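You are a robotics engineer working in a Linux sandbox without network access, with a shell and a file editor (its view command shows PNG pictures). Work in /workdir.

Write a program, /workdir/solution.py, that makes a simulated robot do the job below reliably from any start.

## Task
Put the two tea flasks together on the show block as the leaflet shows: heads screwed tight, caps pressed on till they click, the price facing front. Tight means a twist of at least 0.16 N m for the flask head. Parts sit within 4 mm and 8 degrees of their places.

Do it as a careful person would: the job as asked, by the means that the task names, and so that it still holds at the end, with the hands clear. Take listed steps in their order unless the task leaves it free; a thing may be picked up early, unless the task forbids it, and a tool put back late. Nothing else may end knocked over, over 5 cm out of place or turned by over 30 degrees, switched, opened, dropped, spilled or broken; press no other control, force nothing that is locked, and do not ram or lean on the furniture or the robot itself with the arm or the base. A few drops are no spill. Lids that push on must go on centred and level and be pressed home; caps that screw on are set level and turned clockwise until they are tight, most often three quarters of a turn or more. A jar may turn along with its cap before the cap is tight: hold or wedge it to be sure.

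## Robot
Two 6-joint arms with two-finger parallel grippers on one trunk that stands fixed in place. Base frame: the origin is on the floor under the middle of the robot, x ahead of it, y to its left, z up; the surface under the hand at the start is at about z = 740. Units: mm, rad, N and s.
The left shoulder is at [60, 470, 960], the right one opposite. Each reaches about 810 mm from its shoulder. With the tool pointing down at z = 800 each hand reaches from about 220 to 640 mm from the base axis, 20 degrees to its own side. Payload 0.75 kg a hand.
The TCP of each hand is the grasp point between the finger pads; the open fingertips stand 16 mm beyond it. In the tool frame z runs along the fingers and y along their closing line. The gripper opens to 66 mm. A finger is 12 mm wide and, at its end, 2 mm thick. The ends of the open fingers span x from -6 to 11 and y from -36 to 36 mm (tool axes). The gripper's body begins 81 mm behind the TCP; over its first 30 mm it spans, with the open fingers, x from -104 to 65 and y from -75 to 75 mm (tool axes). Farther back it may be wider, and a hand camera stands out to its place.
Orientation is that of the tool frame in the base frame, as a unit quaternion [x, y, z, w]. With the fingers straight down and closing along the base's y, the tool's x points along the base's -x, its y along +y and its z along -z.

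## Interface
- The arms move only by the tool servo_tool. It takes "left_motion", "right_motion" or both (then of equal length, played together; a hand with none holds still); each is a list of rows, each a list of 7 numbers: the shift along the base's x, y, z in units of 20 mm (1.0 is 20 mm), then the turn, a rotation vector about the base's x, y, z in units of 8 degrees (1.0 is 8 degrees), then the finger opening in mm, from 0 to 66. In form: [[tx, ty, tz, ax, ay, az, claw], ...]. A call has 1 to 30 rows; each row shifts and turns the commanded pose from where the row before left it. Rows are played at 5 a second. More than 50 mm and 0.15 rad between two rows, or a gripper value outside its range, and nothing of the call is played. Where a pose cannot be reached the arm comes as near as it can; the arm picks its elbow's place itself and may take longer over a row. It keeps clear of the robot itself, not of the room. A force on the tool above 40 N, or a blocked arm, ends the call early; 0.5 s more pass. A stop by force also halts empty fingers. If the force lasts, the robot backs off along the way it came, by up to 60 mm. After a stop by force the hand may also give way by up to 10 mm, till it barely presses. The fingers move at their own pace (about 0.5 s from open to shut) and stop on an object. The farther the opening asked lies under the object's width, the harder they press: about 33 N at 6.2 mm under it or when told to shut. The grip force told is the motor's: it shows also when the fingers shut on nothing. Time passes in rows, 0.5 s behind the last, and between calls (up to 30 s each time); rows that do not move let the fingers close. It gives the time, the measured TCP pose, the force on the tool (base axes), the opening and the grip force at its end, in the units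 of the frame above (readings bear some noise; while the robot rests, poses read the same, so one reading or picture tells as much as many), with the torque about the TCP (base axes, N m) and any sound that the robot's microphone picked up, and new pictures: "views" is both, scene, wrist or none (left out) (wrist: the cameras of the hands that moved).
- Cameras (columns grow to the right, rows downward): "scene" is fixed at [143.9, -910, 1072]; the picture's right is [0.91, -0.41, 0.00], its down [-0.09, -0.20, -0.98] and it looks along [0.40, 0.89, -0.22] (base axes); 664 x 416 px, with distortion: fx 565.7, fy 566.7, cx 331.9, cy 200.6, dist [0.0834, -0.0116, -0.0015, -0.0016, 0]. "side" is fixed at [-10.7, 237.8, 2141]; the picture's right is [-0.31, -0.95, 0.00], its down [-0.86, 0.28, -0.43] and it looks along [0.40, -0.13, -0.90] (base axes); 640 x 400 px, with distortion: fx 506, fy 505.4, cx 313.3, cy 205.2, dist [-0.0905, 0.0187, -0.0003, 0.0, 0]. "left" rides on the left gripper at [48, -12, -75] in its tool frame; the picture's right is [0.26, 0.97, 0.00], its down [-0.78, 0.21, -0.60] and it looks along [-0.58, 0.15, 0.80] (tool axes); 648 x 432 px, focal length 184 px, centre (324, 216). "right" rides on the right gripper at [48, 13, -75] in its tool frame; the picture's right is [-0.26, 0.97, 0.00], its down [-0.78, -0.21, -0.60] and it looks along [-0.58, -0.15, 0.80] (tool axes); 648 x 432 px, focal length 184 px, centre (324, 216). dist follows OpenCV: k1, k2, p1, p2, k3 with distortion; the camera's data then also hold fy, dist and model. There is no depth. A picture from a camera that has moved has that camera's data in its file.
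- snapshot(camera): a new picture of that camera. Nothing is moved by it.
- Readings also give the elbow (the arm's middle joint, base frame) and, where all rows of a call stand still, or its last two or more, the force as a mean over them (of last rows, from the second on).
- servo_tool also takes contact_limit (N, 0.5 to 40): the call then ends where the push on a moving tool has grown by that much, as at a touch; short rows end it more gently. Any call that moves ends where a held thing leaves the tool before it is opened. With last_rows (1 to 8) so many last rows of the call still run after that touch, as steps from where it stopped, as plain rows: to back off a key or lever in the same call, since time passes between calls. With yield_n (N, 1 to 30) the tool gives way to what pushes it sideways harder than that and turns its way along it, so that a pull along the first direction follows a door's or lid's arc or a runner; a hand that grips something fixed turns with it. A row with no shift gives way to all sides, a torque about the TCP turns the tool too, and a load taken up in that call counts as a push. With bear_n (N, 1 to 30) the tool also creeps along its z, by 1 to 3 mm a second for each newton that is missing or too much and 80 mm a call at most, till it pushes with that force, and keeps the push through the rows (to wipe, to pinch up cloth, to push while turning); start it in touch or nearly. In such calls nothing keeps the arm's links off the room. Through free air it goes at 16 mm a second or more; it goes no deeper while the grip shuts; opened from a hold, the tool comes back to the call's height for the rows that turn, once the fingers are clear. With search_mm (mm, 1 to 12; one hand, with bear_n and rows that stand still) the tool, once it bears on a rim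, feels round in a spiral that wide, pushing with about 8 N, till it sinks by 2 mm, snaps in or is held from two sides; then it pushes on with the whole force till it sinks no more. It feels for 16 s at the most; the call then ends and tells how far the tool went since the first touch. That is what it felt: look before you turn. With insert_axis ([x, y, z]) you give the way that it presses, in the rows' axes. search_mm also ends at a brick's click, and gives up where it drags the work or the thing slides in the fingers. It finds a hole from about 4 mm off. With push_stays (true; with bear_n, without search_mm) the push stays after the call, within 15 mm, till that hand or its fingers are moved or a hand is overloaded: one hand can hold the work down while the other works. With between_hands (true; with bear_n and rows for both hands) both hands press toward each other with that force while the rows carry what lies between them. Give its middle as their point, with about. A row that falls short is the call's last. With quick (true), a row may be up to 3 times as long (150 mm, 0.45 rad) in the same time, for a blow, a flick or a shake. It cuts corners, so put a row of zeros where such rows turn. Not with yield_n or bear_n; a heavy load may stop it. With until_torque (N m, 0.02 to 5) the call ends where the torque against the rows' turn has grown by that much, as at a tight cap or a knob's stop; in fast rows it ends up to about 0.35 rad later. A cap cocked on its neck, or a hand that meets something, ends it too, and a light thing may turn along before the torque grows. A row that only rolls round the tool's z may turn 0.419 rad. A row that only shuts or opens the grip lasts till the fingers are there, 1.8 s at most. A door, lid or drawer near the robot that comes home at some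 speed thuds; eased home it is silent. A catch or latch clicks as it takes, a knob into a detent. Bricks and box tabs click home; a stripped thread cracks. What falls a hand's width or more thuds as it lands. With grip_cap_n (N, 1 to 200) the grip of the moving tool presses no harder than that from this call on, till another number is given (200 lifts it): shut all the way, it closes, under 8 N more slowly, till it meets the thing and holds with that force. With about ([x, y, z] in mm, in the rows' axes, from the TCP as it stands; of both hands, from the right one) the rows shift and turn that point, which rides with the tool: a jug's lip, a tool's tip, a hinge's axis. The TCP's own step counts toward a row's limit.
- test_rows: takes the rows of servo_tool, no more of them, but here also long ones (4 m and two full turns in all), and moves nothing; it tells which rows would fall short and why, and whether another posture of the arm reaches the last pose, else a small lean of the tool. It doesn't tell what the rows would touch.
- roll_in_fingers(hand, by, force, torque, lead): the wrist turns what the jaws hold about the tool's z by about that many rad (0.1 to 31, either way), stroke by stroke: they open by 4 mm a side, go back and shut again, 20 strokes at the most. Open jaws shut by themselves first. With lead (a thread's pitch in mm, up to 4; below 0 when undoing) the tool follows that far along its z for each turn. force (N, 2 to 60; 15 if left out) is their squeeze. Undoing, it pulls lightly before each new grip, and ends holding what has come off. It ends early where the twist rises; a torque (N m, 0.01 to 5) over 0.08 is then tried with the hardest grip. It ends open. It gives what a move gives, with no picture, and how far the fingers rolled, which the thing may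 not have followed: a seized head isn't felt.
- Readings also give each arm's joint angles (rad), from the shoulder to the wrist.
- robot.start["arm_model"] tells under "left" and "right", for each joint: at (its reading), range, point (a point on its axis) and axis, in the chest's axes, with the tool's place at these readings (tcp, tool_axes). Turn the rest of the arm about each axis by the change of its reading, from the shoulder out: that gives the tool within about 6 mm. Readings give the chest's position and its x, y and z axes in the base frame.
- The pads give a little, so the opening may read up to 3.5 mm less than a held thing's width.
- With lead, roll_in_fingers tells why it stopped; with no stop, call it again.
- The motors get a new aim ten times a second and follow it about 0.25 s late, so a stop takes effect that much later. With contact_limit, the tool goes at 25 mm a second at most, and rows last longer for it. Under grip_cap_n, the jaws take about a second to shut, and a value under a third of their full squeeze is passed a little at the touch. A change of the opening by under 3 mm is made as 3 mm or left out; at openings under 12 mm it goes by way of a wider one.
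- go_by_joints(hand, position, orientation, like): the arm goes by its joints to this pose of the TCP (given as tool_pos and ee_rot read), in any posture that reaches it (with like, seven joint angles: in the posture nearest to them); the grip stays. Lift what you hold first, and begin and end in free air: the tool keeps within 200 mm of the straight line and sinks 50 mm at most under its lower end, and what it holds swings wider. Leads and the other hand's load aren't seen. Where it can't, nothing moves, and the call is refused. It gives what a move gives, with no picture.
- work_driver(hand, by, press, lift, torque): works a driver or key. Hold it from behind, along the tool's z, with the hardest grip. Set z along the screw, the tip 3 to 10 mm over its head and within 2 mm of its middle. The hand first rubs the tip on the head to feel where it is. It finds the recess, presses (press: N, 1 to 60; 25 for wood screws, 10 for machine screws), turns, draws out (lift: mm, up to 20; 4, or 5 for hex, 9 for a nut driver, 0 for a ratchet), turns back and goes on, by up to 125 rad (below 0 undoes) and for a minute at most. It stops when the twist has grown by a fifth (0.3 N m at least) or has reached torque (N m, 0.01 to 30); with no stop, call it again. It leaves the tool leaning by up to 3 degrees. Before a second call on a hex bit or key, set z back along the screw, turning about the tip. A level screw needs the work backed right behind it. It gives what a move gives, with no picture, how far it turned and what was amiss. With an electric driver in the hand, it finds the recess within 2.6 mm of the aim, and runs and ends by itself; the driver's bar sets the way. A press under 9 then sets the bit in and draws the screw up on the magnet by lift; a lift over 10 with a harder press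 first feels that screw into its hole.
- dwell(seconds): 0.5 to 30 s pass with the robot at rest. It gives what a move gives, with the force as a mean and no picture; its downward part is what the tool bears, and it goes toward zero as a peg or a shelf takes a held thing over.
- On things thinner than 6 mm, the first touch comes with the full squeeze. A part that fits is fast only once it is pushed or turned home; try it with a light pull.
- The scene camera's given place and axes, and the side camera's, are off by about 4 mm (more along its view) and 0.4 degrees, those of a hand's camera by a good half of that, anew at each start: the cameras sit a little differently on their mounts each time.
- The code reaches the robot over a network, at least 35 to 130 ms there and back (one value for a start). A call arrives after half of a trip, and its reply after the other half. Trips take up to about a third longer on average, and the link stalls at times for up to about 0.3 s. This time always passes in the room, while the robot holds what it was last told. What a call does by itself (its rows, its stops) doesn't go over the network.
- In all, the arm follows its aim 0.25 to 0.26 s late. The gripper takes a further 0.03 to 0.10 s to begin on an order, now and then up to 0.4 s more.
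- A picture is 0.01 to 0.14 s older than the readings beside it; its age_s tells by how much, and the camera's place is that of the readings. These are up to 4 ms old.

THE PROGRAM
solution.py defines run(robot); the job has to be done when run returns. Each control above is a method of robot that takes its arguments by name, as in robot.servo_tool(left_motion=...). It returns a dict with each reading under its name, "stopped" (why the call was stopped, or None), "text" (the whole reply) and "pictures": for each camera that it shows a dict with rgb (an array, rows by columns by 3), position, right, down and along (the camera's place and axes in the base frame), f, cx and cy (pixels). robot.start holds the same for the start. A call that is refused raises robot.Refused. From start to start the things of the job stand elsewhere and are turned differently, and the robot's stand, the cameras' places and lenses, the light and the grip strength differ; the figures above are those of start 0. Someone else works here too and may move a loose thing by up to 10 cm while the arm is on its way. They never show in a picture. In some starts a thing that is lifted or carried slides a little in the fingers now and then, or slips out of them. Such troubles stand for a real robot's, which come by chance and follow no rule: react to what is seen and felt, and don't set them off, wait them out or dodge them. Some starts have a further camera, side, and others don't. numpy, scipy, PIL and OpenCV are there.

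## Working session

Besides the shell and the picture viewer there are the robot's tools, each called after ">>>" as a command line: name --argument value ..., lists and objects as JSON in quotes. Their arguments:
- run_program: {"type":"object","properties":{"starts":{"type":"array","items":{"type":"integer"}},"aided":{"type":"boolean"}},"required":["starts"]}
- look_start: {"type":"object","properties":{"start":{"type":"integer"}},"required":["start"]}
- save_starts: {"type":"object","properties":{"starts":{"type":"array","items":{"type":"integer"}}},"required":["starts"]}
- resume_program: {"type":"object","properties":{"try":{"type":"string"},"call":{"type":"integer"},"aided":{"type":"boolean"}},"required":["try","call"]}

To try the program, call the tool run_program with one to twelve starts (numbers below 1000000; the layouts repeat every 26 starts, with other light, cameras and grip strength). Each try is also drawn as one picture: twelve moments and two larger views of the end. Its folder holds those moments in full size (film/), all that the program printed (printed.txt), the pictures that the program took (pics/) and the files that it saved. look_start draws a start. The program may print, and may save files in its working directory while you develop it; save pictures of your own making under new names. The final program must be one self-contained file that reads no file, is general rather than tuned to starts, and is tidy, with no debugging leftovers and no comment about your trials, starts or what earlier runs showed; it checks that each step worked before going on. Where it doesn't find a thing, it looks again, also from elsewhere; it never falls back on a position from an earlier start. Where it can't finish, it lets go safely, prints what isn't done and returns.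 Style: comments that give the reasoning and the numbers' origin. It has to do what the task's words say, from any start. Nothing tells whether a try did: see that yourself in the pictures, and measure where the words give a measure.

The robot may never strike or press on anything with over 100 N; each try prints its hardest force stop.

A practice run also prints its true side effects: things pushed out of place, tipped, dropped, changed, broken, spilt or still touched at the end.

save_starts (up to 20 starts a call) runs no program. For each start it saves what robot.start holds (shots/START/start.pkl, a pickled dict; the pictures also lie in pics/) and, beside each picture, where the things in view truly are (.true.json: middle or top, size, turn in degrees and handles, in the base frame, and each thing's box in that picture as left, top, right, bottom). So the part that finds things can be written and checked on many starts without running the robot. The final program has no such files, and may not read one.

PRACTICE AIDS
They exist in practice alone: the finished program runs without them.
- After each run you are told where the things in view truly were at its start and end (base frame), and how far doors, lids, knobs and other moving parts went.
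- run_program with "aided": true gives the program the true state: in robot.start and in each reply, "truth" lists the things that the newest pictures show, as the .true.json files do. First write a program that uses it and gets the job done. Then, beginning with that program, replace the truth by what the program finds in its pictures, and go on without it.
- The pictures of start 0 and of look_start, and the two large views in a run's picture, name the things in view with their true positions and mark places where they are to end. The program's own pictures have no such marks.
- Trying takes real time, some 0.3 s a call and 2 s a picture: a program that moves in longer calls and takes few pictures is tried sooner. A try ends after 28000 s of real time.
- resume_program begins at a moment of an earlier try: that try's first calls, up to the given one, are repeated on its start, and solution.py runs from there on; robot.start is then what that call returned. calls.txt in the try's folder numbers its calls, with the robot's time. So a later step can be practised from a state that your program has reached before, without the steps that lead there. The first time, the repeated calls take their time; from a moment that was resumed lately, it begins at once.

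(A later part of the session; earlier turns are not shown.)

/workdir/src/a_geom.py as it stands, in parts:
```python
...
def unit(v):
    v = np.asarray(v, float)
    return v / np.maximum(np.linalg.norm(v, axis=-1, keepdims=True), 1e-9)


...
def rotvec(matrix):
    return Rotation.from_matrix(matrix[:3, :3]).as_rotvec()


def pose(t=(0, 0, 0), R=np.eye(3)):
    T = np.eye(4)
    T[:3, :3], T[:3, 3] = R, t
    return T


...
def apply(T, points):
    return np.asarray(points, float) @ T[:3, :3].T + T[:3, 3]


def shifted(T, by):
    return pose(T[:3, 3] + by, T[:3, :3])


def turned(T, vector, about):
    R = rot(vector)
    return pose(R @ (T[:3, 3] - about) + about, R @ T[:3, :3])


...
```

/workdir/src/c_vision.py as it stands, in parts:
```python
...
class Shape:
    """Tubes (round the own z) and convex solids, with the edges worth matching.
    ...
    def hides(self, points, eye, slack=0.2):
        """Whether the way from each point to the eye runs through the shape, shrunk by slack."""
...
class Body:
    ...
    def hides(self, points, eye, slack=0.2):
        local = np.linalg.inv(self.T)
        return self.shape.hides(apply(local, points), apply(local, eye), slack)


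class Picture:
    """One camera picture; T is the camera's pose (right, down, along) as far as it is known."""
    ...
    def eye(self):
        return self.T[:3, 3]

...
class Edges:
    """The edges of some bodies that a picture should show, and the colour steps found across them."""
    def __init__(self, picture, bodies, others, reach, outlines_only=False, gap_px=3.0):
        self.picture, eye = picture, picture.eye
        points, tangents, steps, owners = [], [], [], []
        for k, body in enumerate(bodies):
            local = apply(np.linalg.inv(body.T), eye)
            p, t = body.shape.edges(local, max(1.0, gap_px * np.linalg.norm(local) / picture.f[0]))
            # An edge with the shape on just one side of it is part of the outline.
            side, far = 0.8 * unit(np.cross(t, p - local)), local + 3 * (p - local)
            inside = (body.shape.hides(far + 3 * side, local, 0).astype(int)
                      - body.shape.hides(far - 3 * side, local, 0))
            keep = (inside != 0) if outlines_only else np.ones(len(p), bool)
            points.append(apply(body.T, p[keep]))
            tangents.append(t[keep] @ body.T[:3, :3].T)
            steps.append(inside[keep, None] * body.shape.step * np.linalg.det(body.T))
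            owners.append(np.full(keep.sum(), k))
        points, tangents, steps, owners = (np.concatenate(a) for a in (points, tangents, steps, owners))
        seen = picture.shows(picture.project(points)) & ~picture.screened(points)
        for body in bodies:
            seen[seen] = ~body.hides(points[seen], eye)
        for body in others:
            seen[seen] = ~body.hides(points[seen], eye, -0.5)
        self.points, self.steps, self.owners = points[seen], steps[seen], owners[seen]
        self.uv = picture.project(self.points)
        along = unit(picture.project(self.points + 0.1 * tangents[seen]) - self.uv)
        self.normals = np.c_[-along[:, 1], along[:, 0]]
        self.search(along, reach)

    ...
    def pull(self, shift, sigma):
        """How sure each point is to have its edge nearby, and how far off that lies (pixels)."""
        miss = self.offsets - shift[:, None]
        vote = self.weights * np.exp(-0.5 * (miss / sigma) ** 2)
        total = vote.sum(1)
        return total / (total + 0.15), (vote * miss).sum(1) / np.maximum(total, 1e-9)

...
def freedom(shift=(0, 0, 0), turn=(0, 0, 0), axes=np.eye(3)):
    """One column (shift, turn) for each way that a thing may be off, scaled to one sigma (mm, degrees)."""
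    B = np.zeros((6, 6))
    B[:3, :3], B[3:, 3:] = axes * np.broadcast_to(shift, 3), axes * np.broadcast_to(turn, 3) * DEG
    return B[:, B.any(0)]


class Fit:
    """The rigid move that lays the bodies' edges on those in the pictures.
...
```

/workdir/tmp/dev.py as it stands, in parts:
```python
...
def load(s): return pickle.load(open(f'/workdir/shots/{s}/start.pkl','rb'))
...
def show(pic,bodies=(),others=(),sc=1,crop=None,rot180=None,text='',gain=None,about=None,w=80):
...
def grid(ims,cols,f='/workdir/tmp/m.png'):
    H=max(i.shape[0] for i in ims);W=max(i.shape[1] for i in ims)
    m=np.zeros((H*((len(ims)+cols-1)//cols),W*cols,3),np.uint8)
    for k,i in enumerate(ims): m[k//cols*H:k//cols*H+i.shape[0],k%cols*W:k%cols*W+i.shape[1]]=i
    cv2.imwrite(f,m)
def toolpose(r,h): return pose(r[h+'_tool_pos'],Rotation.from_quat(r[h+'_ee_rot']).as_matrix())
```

View /workdir/tmp/m.png

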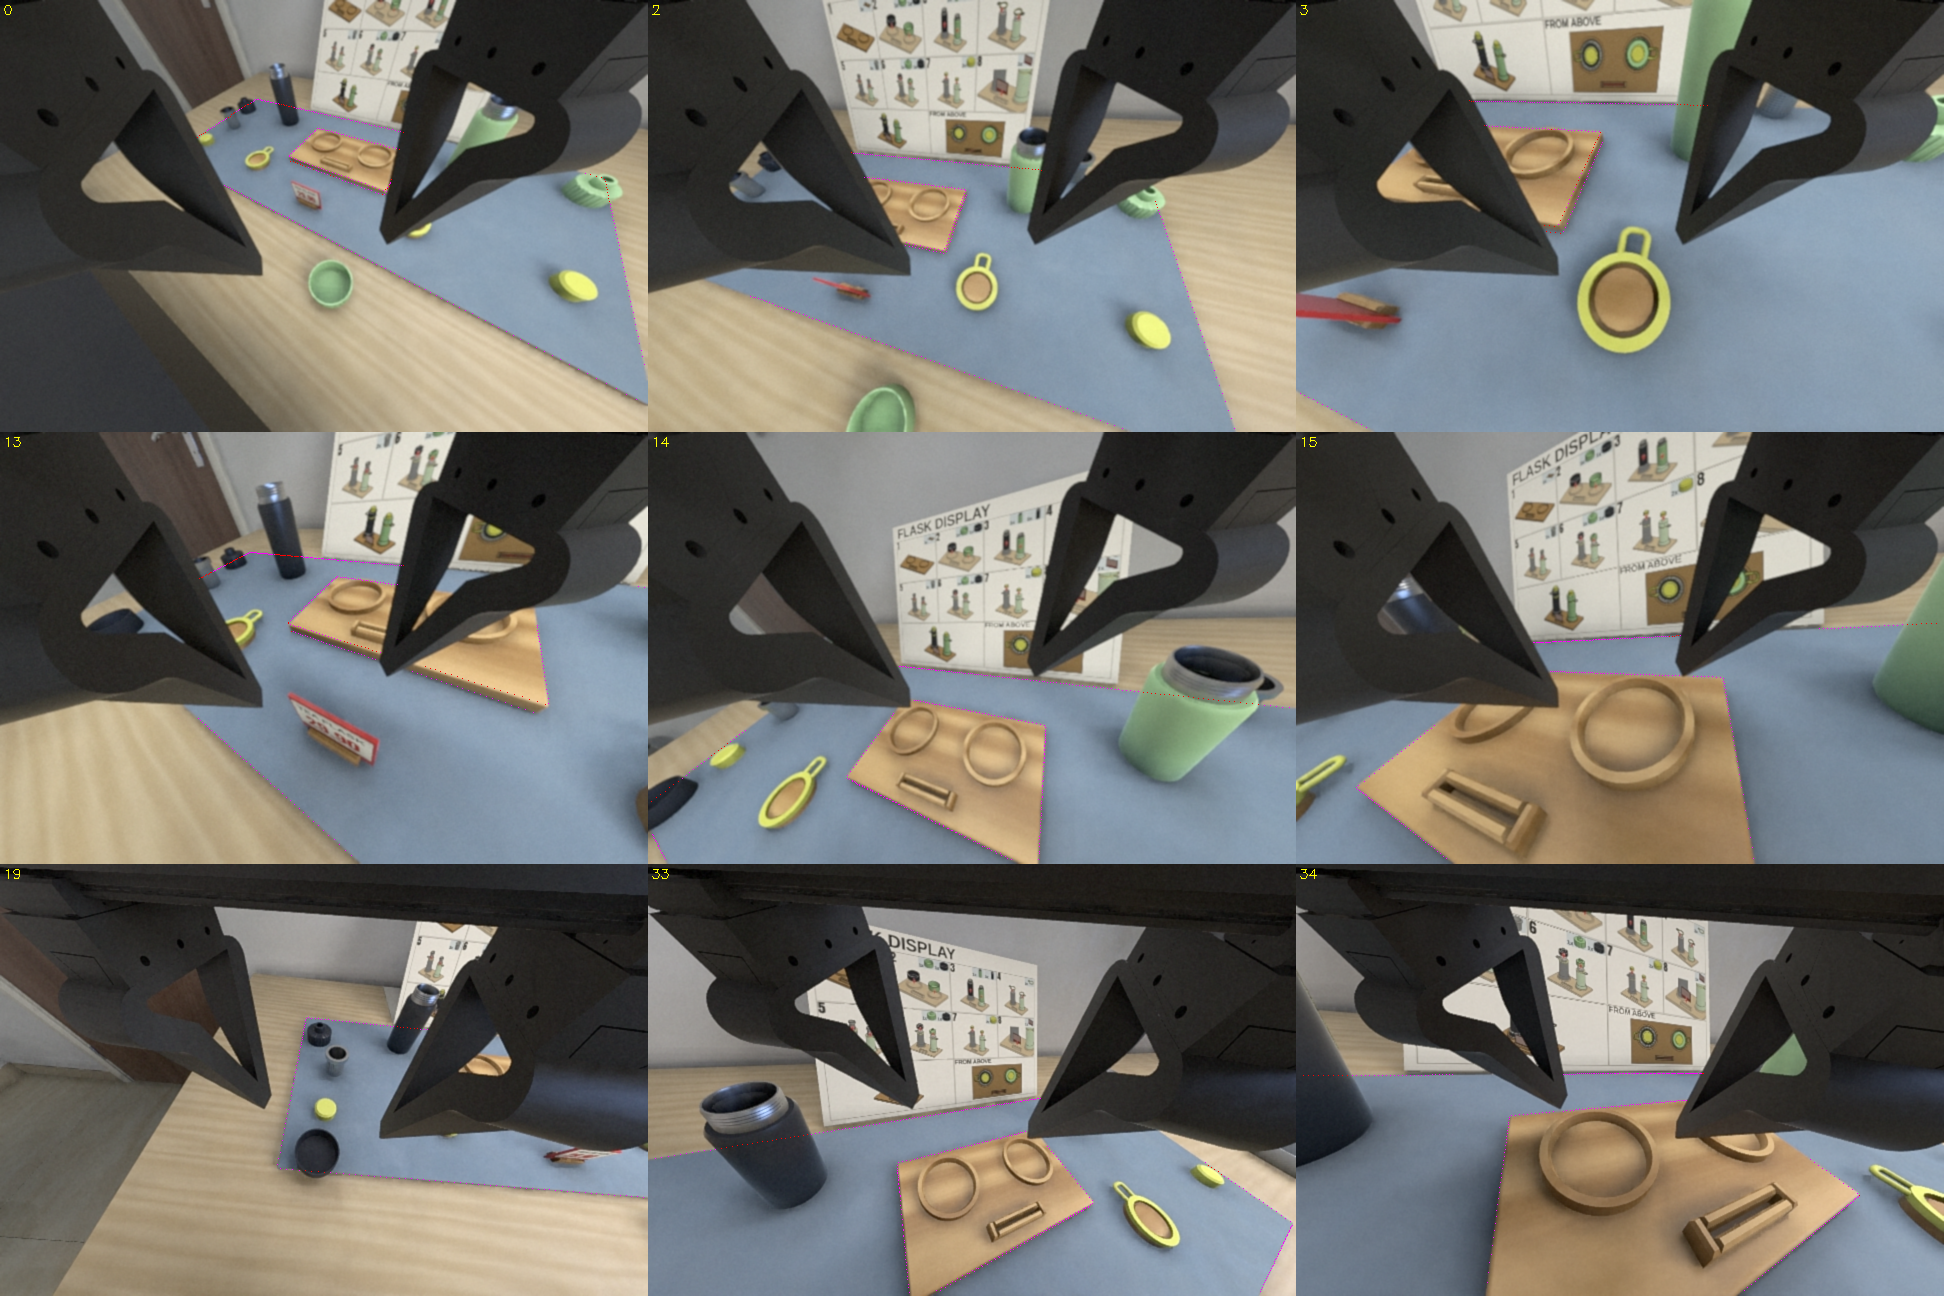

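```bash
cd /workdir/tmp; cat > t2.py <<'E'
from dev import *
from scipy.optimize import least_squares
# line observations (two points each) in the enlarged pictures
obs={('right',-1):dict(far=[(671,176),(590,560)],tip=[(652,139),(671,176)],front=[(652,139),(340,298)],bar=[(588,255),(456,375)],bar2=[(456,375),(310,412)],base=[(295,470),(440,541)],root=[(523,626),(483,745)]),
('right',1):dict(far=[(967,103),(1200,540)],tip=[(965,62),(967,103)],front=[(965,62),(1360,78)],bar=[(1165,226),(1210,246)],bar2=[(1210,246),(1370,241)],base=[(1405,308),(1338,395)],root=[(1265,573),(1368,745)]),
('left',-1):dict(far=[(668,855),(480,1210)],tip=[(670,815),(668,855)],front=[(670,815),(350,834)],bar2=[(473,981),(380,969)],base=[(343,1015),(378,1075)],),
('left',1):dict(far=[(942,922),(1010,1270)],tip=[(960,888),(942,922)],front=[(960,888),(1225,1030)],bar=[(1020,1000),(1123,1098)],bar2=[(1123,1098),(1235,1124)],base=[(1245,1170),(1132,1240)],root=[(1059,1320),(1084,1390)])}
def nominal(h):
    s=-1 if h=='left' else 1
    return pose((47.8,12.8*s,-75.4),Rotation.from_matrix(np.array([[-.2588*s,.9659,0],[-.776,-.208*s,-.596],[-.576,-.154*s,.803]]).T).as_matrix())
M={'left':shifted(turned(nominal('left'),np.array([-.19,.04,-.31])*DEG,np.zeros(3)),[1.43,-.77,-3.33]),'right':shifted(turned(nominal('right'),np.array([.18,.53,-.44])*DEG,np.zeros(3)),[-1.43,-.76,3.33])}
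lines={}
for n in ['far','tip','front','bar','bar2','base','root']:
    pl=[];rays=None
    for (h,s),o in obs.items():
        if n not in o: continue
        uv=(np.array(o[n])+.5-[0,750*(h=='left')])/2.5+[0,132]
        r=np.c_[(uv-[324,216])/184.5,[1,1]]@M[h][:3,:3].T*[1,s,1]; e=M[h][:3,3]*[1,s,1]
        nn=unit(np.cross(*r)); pl.append((nn,nn@e))
        if rays is None: rays=(e,r)
    N=np.array([p[0] for p in pl]);d=np.array([p[1] for p in pl])
    e,r=rays; ends=[e+q*((d[1:]-N[1:]@e)@(N[1:]@q))/((N[1:]@q)@(N[1:]@q)) for q in r]
    print(n,*ends,[(N@x-d).round(1) for x in ends]); lines[n]=np.array(ends)
pickle.dump(lines,open('lines.pkl','wb'))
E
python3 t2.py; python3 - <<'E'
import sys; sys.path.insert(0,'/workdir/tmp')
from dev import *
for h in ['left','right']:
    Ms=[inv(toolpose(load(s),h))@Picture(load(s)['pictures'][h]).T for s in range(26)]
    print(h,np.mean([m[:3,3] for m in Ms],0),Rotation.from_matrix([m[:3,:3] for m in Ms]).mean().as_euler('ZYX',degrees=True),Rotation.from_matrix([m[:3,:3] for m in Ms]).mean().as_matrix().T.round(4).tolist())
st,log=pickle.load(open('/workdir/runs/006_start0/log.pkl','rb'))
for h in ['left','right']:
    Ms=[inv(toolpose(l['r'],h))@Picture(l['r']['pictures'][h]).T for l in log if l['h']==h and l['r'].get('pictures')]
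    print(h,np.mean([m[:3,3] for m in Ms],0),np.std([m[:3,3] for m in Ms],0),Rotation.from_matrix([m[:3,:3] for m in Ms]).mean().as_matrix().T.round(4).tolist())
E
```

```text
far [-0.35 33.28 17.11] [-25.    39.9  -48.25] [array([ 0. ,  0.3, -0.3,  0.2]), array([ 0. , -0.2,  0.2,  0.4])]
tip [ 9.45 33.2  16.94] [ 0.2  32.73 16.03] [array([-0.,  0., -0.,  0.]), array([-0. ,  0.2, -0.1, -0. ])]
front [ 9.33 33.35 17.23] [ 18.69  56.72 -32.23] [array([ 0. ,  0.1, -0.1,  0.3]), array([ 0. ,  0.2, -0.1,  0.3])]
bar [ 10.88  30.33 -22.9 ] [ 10.55  39.8  -40.75] [array([ 0. , -0. ,  0.2]), array([ 0. , -0. ,  0.1])]
bar2 [ 11.2   38.84 -41.34] [ 21.32  37.23 -51.74] [array([ 0. ,  0.1, -0.4,  0.1]), array([ 0. , -0. , -0.3, -0.1])]
base [ 17.54  40.01 -54.36] [  1.72  38.79 -54.48] [array([ 0. , -0.2,  0.1, -0.1]), array([ 0. ,  0.1, -0.1,  0.1])]
root [-16.3   39.85 -57.38] [-16.97  39.69 -66.69] [array([ 0. ,  0. , -0.5]), array([ 0. , -0. ,  0.1])]
left [ 47.73 -12.67 -75.74] [ 75.18   0.01 -36.65] [[0.2558, 0.9667, -0.0002], [-0.7756, 0.2051, -0.597], [-0.5771, 0.1529, 0.8023]]
right [ 47.66  12.69 -75.18] [104.87  -0.04 -36.65] [[-0.2566, 0.9665, 0.0007], [-0.7756, -0.2055, -0.5969], [-0.5767, -0.1537, 0.8023]]
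left [ 47.24 -12.7  -75.7 ] [0.16 0.21 0.14] [[0.2565, 0.9665, 0.0005], [-0.7754, 0.2061, -0.5969], [-0.577, 0.1527, 0.8023]]
right [ 48.08  13.01 -75.3 ] [0.15 0.22 0.2 ] [[-0.2555, 0.9668, 0.0007], [-0.7759, -0.2046, -0.5968], [-0.5768, -0.153, 0.8024]]
```

```bash
cd /workdir/src; python3 - <<'E'
s=open('c_vision.py').read()
s=s.replace("""                      - body.shape.hides(far - 3 * side, local, 0))
""","""                      - body.shape.hides(far - 3 * side, local, 0))
            if not (body.shape.tubes or body.shape.solids):
                inside[:] = 1                   # bare lines are listed with the inside on their left
""")
open('c_vision.py','w').write(s)
E
cd ../tmp; cat > t3.py <<'E'
from dev import *
from scipy.optimize import least_squares
lines=np.array([[(0.2,33.2,15),(-24,40,-46)],[(8.6,33.05,16.6),(1.2,33.05,16.6)],[(18.2,55.5,-29.5),(9.6,34,15.8)],[(7.5,37.5,-26),(10.2,39.9,-39.5)],[(11,40.1,-41.3),(20,40.4,-50.3)],[(17,40.7,-53.5),(3,40.3,-53.5)],[(-16.9,40,-58),(-16.9,40,-66)]],float)
def nominal(h):
    s=-1 if h=='left' else 1
    return pose((47.7,12.7*s,-75.45),Rotation.from_euler('ZYX',[90+14.85*s,0,-36.65],degrees=True).as_matrix())
pics=[];Ms=[];hs=[]
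for s in range(26):
    for h in ['left','right']:
        p=Picture(load(s)['pictures'][h]);p.T=nominal(h);pics.append(p);hs.append(h)
MIR=np.diag([1,-1,1,1.])
def bodies(lines):
    S=Shape(lines=lines,step=(1,1,1)); return [Body(S,np.eye(4)),Body(S,MIR)]
for it in range(4):
    B=bodies(lines);data=[];A=[]
    for p,h in zip(pics,hs):
        p.T=nominal(h)
        best=None
        for z in ([-1,0,1]):
            f=Fit([p],B,[],p.eye,freedom((1.5,1.5,4),.4,p.T[:3,:3]),stages=((16,True),(6,True),(3,True)),start=[0,0,z,0,0,0])
            if best is None or f.support>best.support: best=f
        f=best;p.T=inv(f.move)@p.T;A.append(np.r_[(inv(nominal(h))@p.T)[:3,3],rotvec(inv(nominal(h))@p.T)/DEG,f.support])
        rec=[]
        for k,l in enumerate(lines):
            e=Edges(p,bodies([l]),[],3);sure,miss=e.pull(np.zeros(len(e.uv)),1.0);ok=sure>.6
            P=e.points*np.where(e.owners[:,None]==1,[1,-1,1],1);t=(P-l[0])@(l[1]-l[0])/np.sum((l[1]-l[0])**2)
            rec.append((np.full(ok.sum(),k),t[ok],1-2*e.owners[ok],(e.uv+miss[:,None]*e.normals)[ok],e.normals[ok]))
        data.append([np.concatenate(x) for x in zip(*rec)])
    A=np.array(A);print('mean',A.mean(0),'sd',A.std(0),'minsup',A[:,-1].min())
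    if it==3: break
    def res(x):
        Ls=lines+x[:42].reshape(7,2,3);r=[x[:42]*.3,(Ls[1,:,1]-33.05)*50,(Ls[1,:,2]-16)*50]
        for i,(k,t,s,uv,n) in enumerate(data):
            c=x[42+6*i:48+6*i];T=nominal(hs[i])@pose(c[:3],rot(c[3:]*DEG))
            X=(Ls[k,0]+(Ls[k,1]-Ls[k,0])*t[:,None]);X[:,1]*=s;Y=apply(inv(T),X)
            r+=[((Y[:,:2]/Y[:,2:]*184.5+[323.5,215.5]-uv)*n).sum(1)*.7,c/[1.5,1.5,4,.3,.3,.3]]
        return np.concatenate(r)
    s=least_squares(res,np.r_[np.zeros(42),A[:,:6].ravel()],loss='soft_l1',f_scale=.5,max_nfev=6)
    lines=lines+s.x[:42].reshape(7,2,3);print(np.sqrt(np.mean(s.fun**2)),lines.round(1).tolist())
print(A[:6])
grid([show(pics[i],B,text=i) for i in [0,1,2,5,6,13,18,22,35]],3)
E
time python3 t3.py
```

```text
mean [-0.05 -0.45 -0.25  0.12 -0.04  0.02  0.71] sd [1.44 1.23 2.26 0.2  0.32 0.2  0.07] minsup 0.3625398252314354
0.3375889998862561 [[[0.0, 33.1, 15.0], [-23.6, 39.8, -46.2]], [[8.6, 33.2, 16.1], [1.2, 33.2, 16.1]], [[18.2, 55.5, -29.5], [9.5, 34.3, 15.9]], [[7.8, 37.6, -25.9], [10.0, 39.9, -39.6]], [[11.0, 40.1, -41.3], [19.9, 40.3, -50.4]], [[17.0, 40.7, -53.5], [3.0, 40.2, -53.6]], [[-16.9, 40.1, -58.0], [-17.0, 40.1, -66.0]]]
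mean [ 0.05 -0.54 -0.13  0.08 -0.07  0.04  0.73] sd [1.35 1.22 2.3  0.19 0.28 0.18 0.07] minsup 0.3615024394288339
0.39569620167135505 [[[-0.0, 33.0, 15.1], [-23.3, 39.6, -46.3]], [[8.6, 33.1, 15.7], [1.2, 33.1, 15.6]], [[18.2, 55.5, -29.5], [9.4, 34.6, 16.0]], [[7.9, 37.6, -25.9], [10.0, 39.9, -39.6]], [[11.0, 40.0, -41.3], [19.9, 40.3, -50.4]], [[17.0, 40.7, -53.6], [3.0, 40.1, -53.7]], [[-17.1, 40.2, -58.0], [-17.1, 40.2, -66.0]]]
mean [-0.02 -0.53 -0.12  0.11 -0.03  0.03  0.75] sd [1.36 1.27 2.39 0.24 0.16 0.15 0.07] minsup 0.3605997084367095
0.3121247343913301 [[[-0.2, 33.0, 15.1], [-22.9, 39.3, -46.5]], [[8.6, 33.1, 15.9], [1.2, 33.2, 16.0]], [[18.2, 55.5, -29.5], [9.3, 34.9, 16.1]], [[7.9, 37.6, -25.9], [10.1, 39.7, -39.6]], [[11.0, 40.0, -41.3], [19.8, 40.3, -50.5]], [[17.0, 40.7, -53.6], [3.0, 40.0, -53.9]], [[-17.3, 40.5, -58.0], [-17.5, 40.6, -66.0]]]
mean [-0.03 -0.67  0.12  0.07 -0.03  0.03  0.77] sd [1.36 1.27 2.38 0.22 0.17 0.15 0.06] minsup 0.36392874973293626
[[-0.31 -0.05 -3.66 -0.53  0.05 -0.07  0.73]
 [ 0.05  0.1   2.64  0.26 -0.12 -0.28  0.81]
 [-0.04 -2.3   5.14  0.46  0.18 -0.15  0.75]
 [ 0.97 -0.46 -1.4   0.15 -0.09 -0.04  0.81]
 [ 1.26  0.02 -0.26  0.08  0.07  0.11  0.77]
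 [-1.21 -0.45 -2.14 -0.17 -0.17  0.45  0.75]]
real	0m21.755s
user	0m23.791s
sys	0m0.894s
```

View /workdir/tmp/m.png

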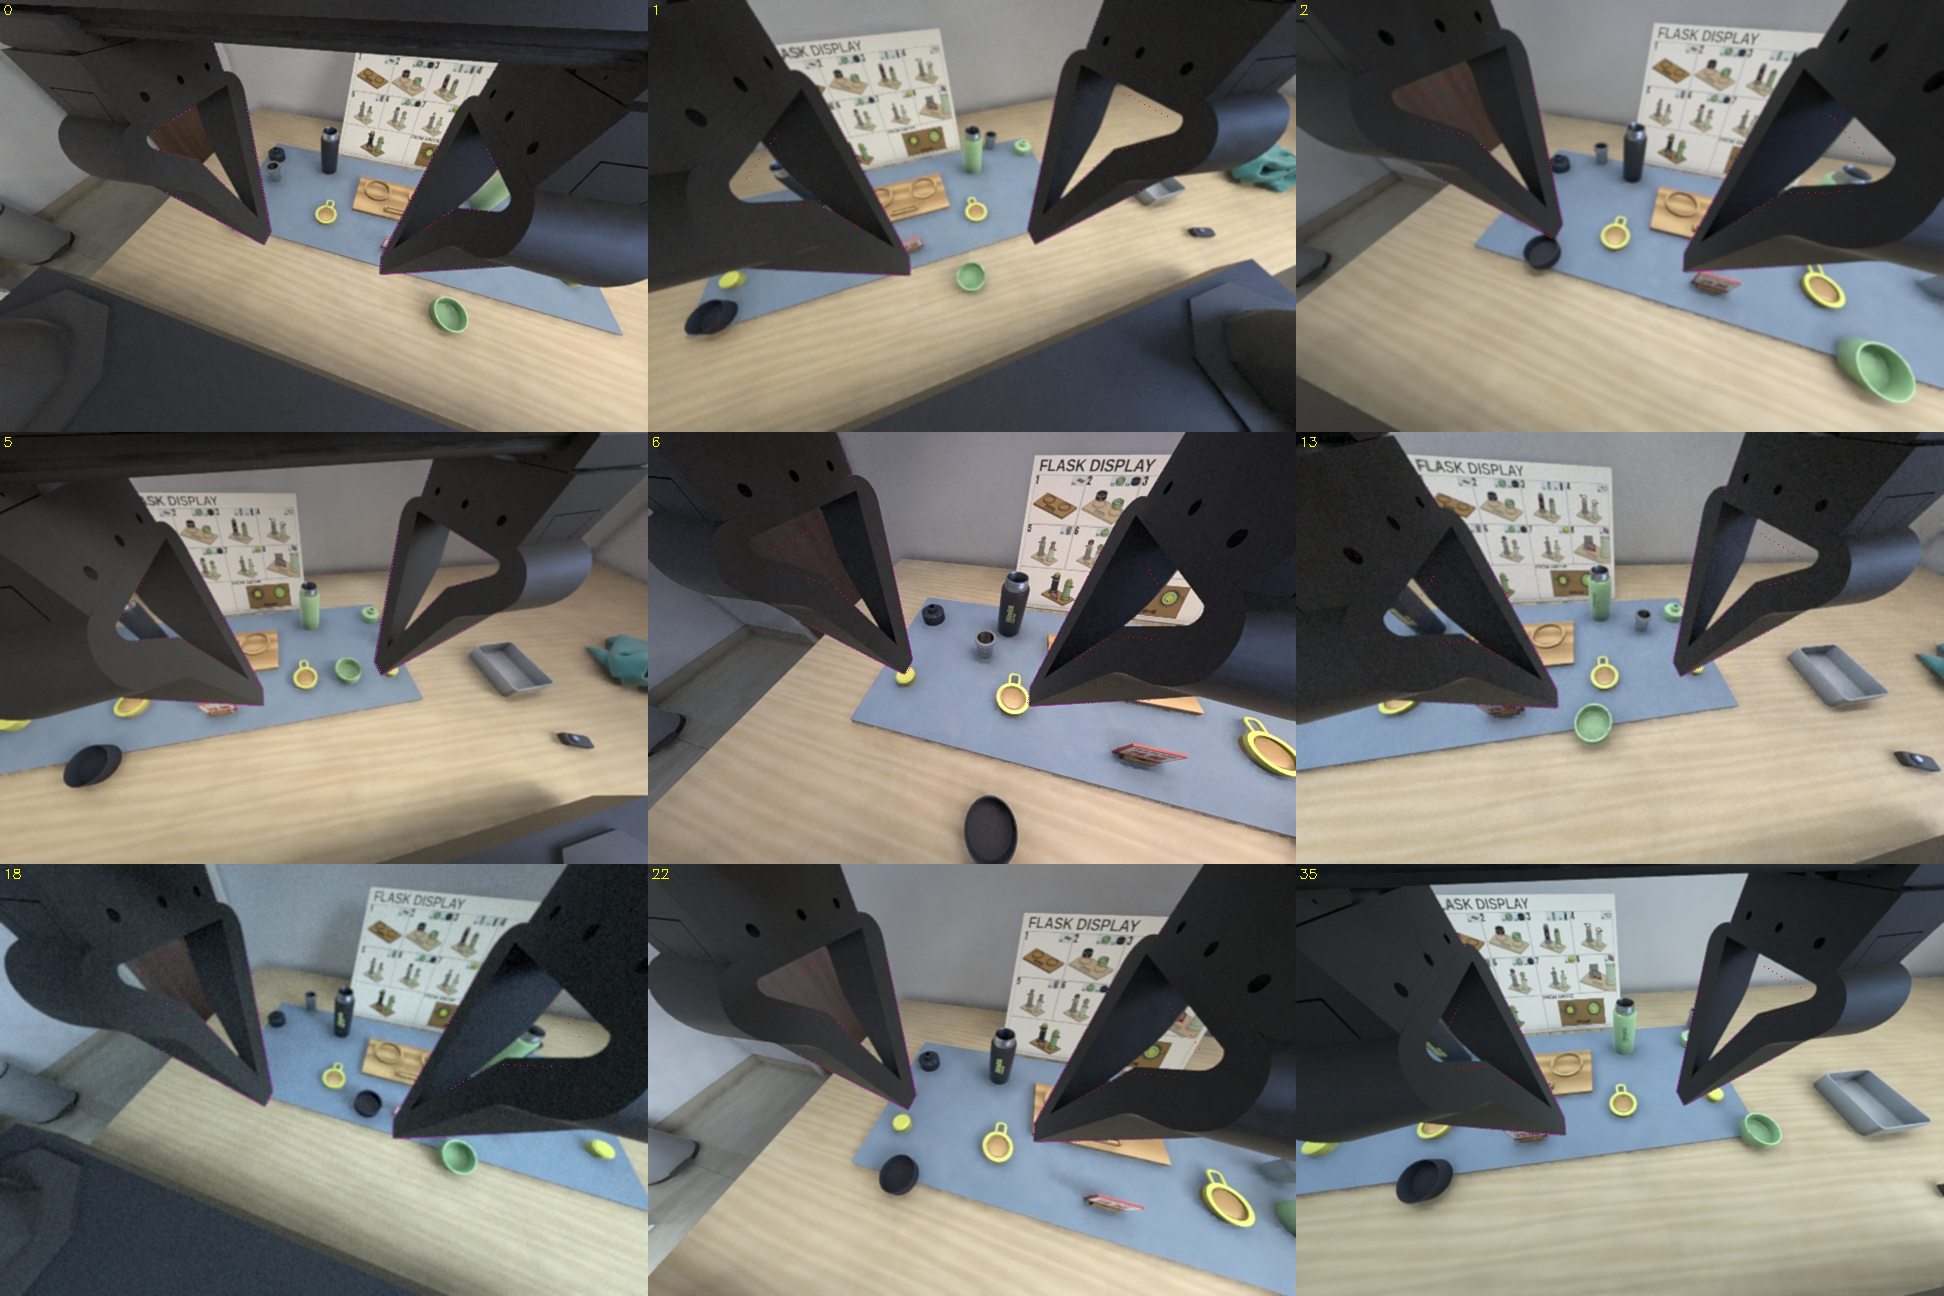

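```bash
cd /workdir; ls; ls src tmp runs; cat src/a_geom.py; cat src/c_vision.py
```

```text
pics
runs
shots
solution.py
src
start0
tmp
runs:
003_start10
004_start0
005_start1
006_start0

src:
a_geom.py
c_vision.py

tmp:
cam.py
dev.py
kin.py
lib0.py
lines.pkl
m.png
mont.py
ov.py
t1.py
t2.py
t3.py
import itertools

import cv2
import numpy as np
from scipy.spatial import ConvexHull
from scipy.spatial.transform import Rotation

# ----------------------------------------------------------------------------
# Poses are 4 x 4 matrices, lengths are mm.
# ----------------------------------------------------------------------------
EX, EY, EZ = np.eye(3)
DEG = np.pi / 180


def unit(v):
    v = np.asarray(v, float)
    return v / np.maximum(np.linalg.norm(v, axis=-1, keepdims=True), 1e-9)


def rot(vector):
    return Rotation.from_rotvec(vector).as_matrix()


def rotvec(matrix):
    return Rotation.from_matrix(matrix[:3, :3]).as_rotvec()


def pose(t=(0, 0, 0), R=np.eye(3)):
    T = np.eye(4)
    T[:3, :3], T[:3, 3] = R, t
    return T


def inv(T):
    return pose(-T[:3, :3].T @ T[:3, 3], T[:3, :3].T)


def apply(T, points):
    return np.asarray(points, float) @ T[:3, :3].T + T[:3, 3]


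def shifted(T, by):
    return pose(T[:3, 3] + by, T[:3, :3])


def turned(T, vector, about):
    R = rot(vector)
    return pose(R @ (T[:3, 3] - about) + about, R @ T[:3, :3])


def angle_between(a, b):
    return np.arccos(np.clip(unit(a) @ unit(b), -1, 1))


def wrap(angle):
    return (angle + np.pi) % (2 * np.pi) - np.pi


def heading(vector):
    return np.arctan2(vector[1], vector[0])


# ----------------------------------------------------------------------------
# Shapes: what hides what, and which edges a camera should see.
# ----------------------------------------------------------------------------
class Shape:
    """Tubes (round the own z) and convex solids, with the edges worth matching.

    step is the direction in log-RGB in which the colour changes from the shape to
    whatever lies behind its outline; None where that can go either way.
    """

    def __init__(self, tubes=(), solids=(), circles=(), lines=(), flanks=None, step=None):
        self.tubes = list(tubes)                # (inner radius, outer radius, low z, high z)
        self.solids = [np.asarray(s, float) for s in solids]
        self.planes = [np.unique(ConvexHull(s).equations.round(5), axis=0) for s in self.solids]
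        self.circles = list(circles)            # (radius, z)
        self.lines = [np.asarray(line, float) for line in lines]
        self.flanks = [t[1:] for t in self.tubes] if flanks is None else list(flanks)
        self.step = np.zeros(3) if step is None else unit(step)

    def edges(self, eye, spacing):
        """Points and tangents of the edges; the flanks of a tube depend on the eye."""
        points, tangents, lines = [], [], list(self.lines)
        for radius, z in self.circles:
            a = np.linspace(0, 2 * np.pi, max(24, int(2 * np.pi * radius / spacing)), endpoint=False)
            points.append(np.c_[radius * np.cos(a), radius * np.sin(a), z + 0 * a])
            tangents.append(np.c_[-np.sin(a), np.cos(a), 0 * a])
        for radius, low, high in self.flanks:
            if np.hypot(*eye[:2]) > 1.05 * radius:
                for a in heading(eye) + np.array([-1, 1]) * np.arccos(radius / np.hypot(*eye[:2])):
                    x, y = radius * np.cos(a), radius * np.sin(a)
                    lines.append(np.array([[x, y, low], [x, y, high]]))
        for a, b in lines:
            n = max(2, int(np.linalg.norm(b - a) / spacing))
            points.append(a + (b - a) * ((np.arange(n) + 0.5) / n)[:, None])
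            tangents.append(np.tile(unit(b - a), (n, 1)))
        return (np.vstack(points), np.vstack(tangents)) if points else (np.zeros((0, 3)),) * 2

    def hides(self, points, eye, slack=0.2):
        """Whether the way from each point to the eye runs through the shape, shrunk by slack."""
        way = eye - points
        hidden = np.zeros(len(points), bool)
        with np.errstate(divide='ignore', invalid='ignore'):
            a = (way[:, :2] ** 2).sum(1)
            mid = -(points[:, :2] * way[:, :2]).sum(1) / a
            nearest = (points[:, :2] ** 2).sum(1) - a * mid ** 2
            for inner, outer, low, high in self.tubes:
                t0, t1 = (low + slack - points[:, 2]) / way[:, 2], (high - slack - points[:, 2]) / way[:, 2]
                half = np.sqrt(((outer - slack) ** 2 - nearest) / a)
                enter = np.maximum(np.maximum(np.minimum(t0, t1), mid - half), 0)
                leave = np.minimum(np.minimum(np.maximum(t0, t1), mid + half), 1)
                bore = np.sqrt(((inner + slack) ** 2 - nearest) / a) if inner else np.nan
                hidden |= (enter < leave) & ~((enter > mid - bore) & (leave < mid + bore))
            for planes in self.planes:
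                height, rate = points @ planes[:, :3].T + planes[:, 3] + slack, way @ planes[:, :3].T
                t = -height / np.where(rate == 0, 1e-12, rate)
                hidden |= np.where(rate < 0, t, 0).max(1).clip(0) < np.where(rate >= 0, t, 1).min(1).clip(None, 1)
        return hidden


def box(x, y, z):
    return np.array(list(itertools.product(x, y, z)), float)


def loop(corners):
    corners = list(corners)
    return list(zip(corners, corners[1:] + corners[:1]))


def outline(x, y, z):
    return loop([(x[0], y[0], z), (x[1], y[0], z), (x[1], y[1], z), (x[0], y[1], z)])


class Body:
    def __init__(self, shape, T):
        self.shape, self.T = shape, T

    def hides(self, points, eye, slack=0.2):
        local = np.linalg.inv(self.T)
        return self.shape.hides(apply(local, points), apply(local, eye), slack)


class Picture:
    """One camera picture; T is the camera's pose (right, down, along) as far as it is known."""

    def __init__(self, data):
        self.rgb = cv2.GaussianBlur(np.asarray(data['rgb'], np.float32), (0, 0), 0.6)
        # In logarithms a shadow shifts all three colours alike and exposure drops out.
        self.log = np.log(self.rgb + 12)
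        axes = Rotation.from_matrix(np.array([data['right'], data['down'], data['along']]).T)
        self.T = pose(data['position'], axes.as_matrix())
        self.f = np.array([data['f'], data.get('fy', data['f'])])
        self.centre = np.array([data['cx'], data['cy']]) - 0.5      # counted from the first pixel's middle
        self.dist = data.get('dist')
        self.size = np.array(self.rgb.shape[1::-1])
        self.screens = []                       # bodies in the way that ride with this camera

    @property
    def eye(self):
        return self.T[:3, 3]

    def project(self, points):
        p = apply(inv(self.T), points)
        xy = p[..., :2] / np.maximum(p[..., 2:], 1e-3)
        if self.dist is not None:
            k1, k2, p1, p2, k3 = self.dist
            xy = xy.clip(-1.2, 1.2)             # the lens polynomial folds back far outside the picture
            x, y = xy[..., 0], xy[..., 1]
            r2 = x * x + y * y
            gain = 1 + r2 * (k1 + r2 * (k2 + r2 * k3))
            xy = np.stack([x * gain + 2 * p1 * x * y + p2 * (r2 + 2 * x * x),
                           y * gain + 2 * p2 * x * y + p1 * (r2 + 2 * y * y)], -1)
        return xy * self.f + self.centre

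    def shows(self, uv, margin=3):
        return ((uv > margin) & (uv < self.size - 1 - margin)).all(-1)

    def screened(self, points, slack=-1.0):
        hidden = np.zeros(len(points), bool)
        for body in self.screens:
            hidden |= body.hides(apply(inv(self.T), points), np.zeros(3), slack)
        return hidden

    def at(self, image, uv):
        flat = np.asarray(uv, np.float32).reshape(-1, 2)
        pad = np.zeros((1000 - len(flat) % 1000, 2), np.float32)    # remap wants a 2-D map of modest size
        grid = np.vstack([flat, pad]).reshape(-1, 1000, 2)
        out = cv2.remap(image, grid, None, cv2.INTER_LINEAR, borderMode=cv2.BORDER_REPLICATE)
        return out.reshape(-1, *image.shape[2:])[:len(flat)].reshape(*np.shape(uv)[:-1], *image.shape[2:])


class Edges:
    """The edges of some bodies that a picture should show, and the colour steps found across them."""

    def __init__(self, picture, bodies, others, reach, outlines_only=False, gap_px=3.0):
        self.picture, eye = picture, picture.eye
        points, tangents, steps, owners = [], [], [], []
        for k, body in enumerate(bodies):
            local = apply(np.linalg.inv(body.T), eye)
            p, t = body.shape.edges(local, max(1.0, gap_px * np.linalg.norm(local) / picture.f[0]))
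            # An edge with the shape on just one side of it is part of the outline.
            side, far = 0.8 * unit(np.cross(t, p - local)), local + 3 * (p - local)
            inside = (body.shape.hides(far + 3 * side, local, 0).astype(int)
                      - body.shape.hides(far - 3 * side, local, 0))
            if not (body.shape.tubes or body.shape.solids):
                inside[:] = 1                   # bare lines are listed with the inside on their left
            keep = (inside != 0) if outlines_only else np.ones(len(p), bool)
            points.append(apply(body.T, p[keep]))
            tangents.append(t[keep] @ body.T[:3, :3].T)
            steps.append(inside[keep, None] * body.shape.step * np.linalg.det(body.T))
            owners.append(np.full(keep.sum(), k))
        points, tangents, steps, owners = (np.concatenate(a) for a in (points, tangents, steps, owners))
        seen = picture.shows(picture.project(points)) & ~picture.screened(points)
        for body in bodies:
            seen[seen] = ~body.hides(points[seen], eye)
        for body in others:
            seen[seen] = ~body.hides(points[seen], eye, -0.5)
        self.points, self.steps, self.owners = points[seen], steps[seen], owners[seen]
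        self.uv = picture.project(self.points)
        along = unit(picture.project(self.points + 0.1 * tangents[seen]) - self.uv)
        self.normals = np.c_[-along[:, 1], along[:, 0]]
        self.search(along, reach)

    def search(self, along, reach):
        """Up to six colour steps within reach of each point, to a fraction of a pixel."""
        picture = self.picture
        s = np.arange(-reach - 2, reach + 2.1, 0.5 if reach < 8 else 1.0)
        k = int(round(1 / (s[1] - s[0])))
        uv = self.uv[:, None] + s[:, None] * self.normals[:, None]
        profile = sum(picture.at(picture.rgb, uv + d * along[:, None]) for d in (-1.2, 0, 1.2)) / 3
        # Differences of the plain values put an edge where it is; dividing by the brightness
        # a little farther off on both sides weighs it the same in light and in shade.
        level = cv2.blur(profile, (6 * k + 1, 1))[:, k:-k] + 12 if len(uv) else profile[:, k:-k]
        change = (profile[:, 2 * k:] - profile[:, :-2 * k]) / level
        signed = self.steps.any(1)[:, None]
        strength = np.where(signed, (change * self.steps[:, None]).sum(2), np.linalg.norm(change, axis=2))
        before, here, after = strength[:, :-2], strength[:, 1:-1], strength[:, 2:]
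        peak = (here > before) & (here >= after) & (here > 0.02) & picture.shows(uv[:, k + 1:-k - 1], 1)
        place = s[k + 1:-k - 1] + (after - before) / np.maximum(2 * here - before - after, 1e-6) / (2 * k)
        best = np.argsort(-np.where(peak, here, 0), axis=1)[:, :6]
        self.offsets = np.take_along_axis(place, best, 1)
        found = np.take_along_axis(np.where(peak, here, 0), best, 1)
        self.weights = found ** 2 / (found ** 2 + 0.1 ** 2)     # grain stays under 0.05, true edges pass 0.1

    def shift(self, move):
        return ((self.picture.project(apply(move, self.points)) - self.uv) * self.normals).sum(1)

    def pull(self, shift, sigma):
        """How sure each point is to have its edge nearby, and how far off that lies (pixels)."""
        miss = self.offsets - shift[:, None]
        vote = self.weights * np.exp(-0.5 * (miss / sigma) ** 2)
        total = vote.sum(1)
        return total / (total + 0.15), (vote * miss).sum(1) / np.maximum(total, 1e-9)

    def support(self, shift=0.0, sigma=1.0):
        miss = self.offsets - np.reshape(shift, (-1, 1))
        return (self.weights * np.exp(-0.5 * (miss / sigma) ** 2)).max(1, initial=0)


def freedom(shift=(0, 0, 0), turn=(0, 0, 0), axes=np.eye(3)):
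    """One column (shift, turn) for each way that a thing may be off, scaled to one sigma (mm, degrees)."""
    B = np.zeros((6, 6))
    B[:3, :3], B[3:, 3:] = axes * np.broadcast_to(shift, 3), axes * np.broadcast_to(turn, 3) * DEG
    return B[:, B.any(0)]


class Fit:
    """The rigid move that lays the bodies' edges on those in the pictures.

    stages are (search reach in pixels, outlines only). Each stage shares every point out
    among the steps found near it, with a window that narrows from round to round.
    """

    def __init__(self, pictures, bodies, others, about, free, stages=((6, False), (3, False)), start=None):
        def move(a):
            twist = free @ a
            return shifted(turned(np.eye(4), twist[3:], about), twist[:3])

        a = np.zeros(free.shape[1]) if start is None else np.array(start, float)
        for reach, outlines_only in stages:
            placed = [Body(b.shape, move(a) @ b.T) for b in bodies]
            self.edges = [Edges(p, placed, others, reach, outlines_only) for p in pictures]
            back = inv(move(a))
            shifts = [e.shift(np.eye(4)) for e in self.edges]
            slopes = [np.stack([e.shift(move(a + 0.01 * d) @ back) / 0.01 for d in np.eye(len(a))], 1)
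                      for e in self.edges]
            for sigma in np.geomspace(reach / 2, max(0.6, reach / 10), 8):
                info, gradient = np.eye(len(a)), -a
                for e, shift, J in zip(self.edges, shifts, slopes):
                    sure, miss = e.pull(shift, sigma)
                    # Neighbouring points err together, so each counts as if twice as noisy.
                    w = sure / (2 * sigma) ** 2
                    info, gradient = info + (J.T * w) @ J, gradient + J.T @ (w * miss)
                a = a + np.linalg.solve(info, gradient)
                shifts = [e.shift(move(a) @ back) for e in self.edges]
        self.move, self.a = move(a), a
        self.covariance = free @ np.linalg.inv(info) @ free.T
        self.supports = [e.support(shift) for e, shift in zip(self.edges, shifts)]
        self.count = sum(len(s) for s in self.supports)
        self.support = sum(s.sum() for s in self.supports) / max(self.count, 1)
```

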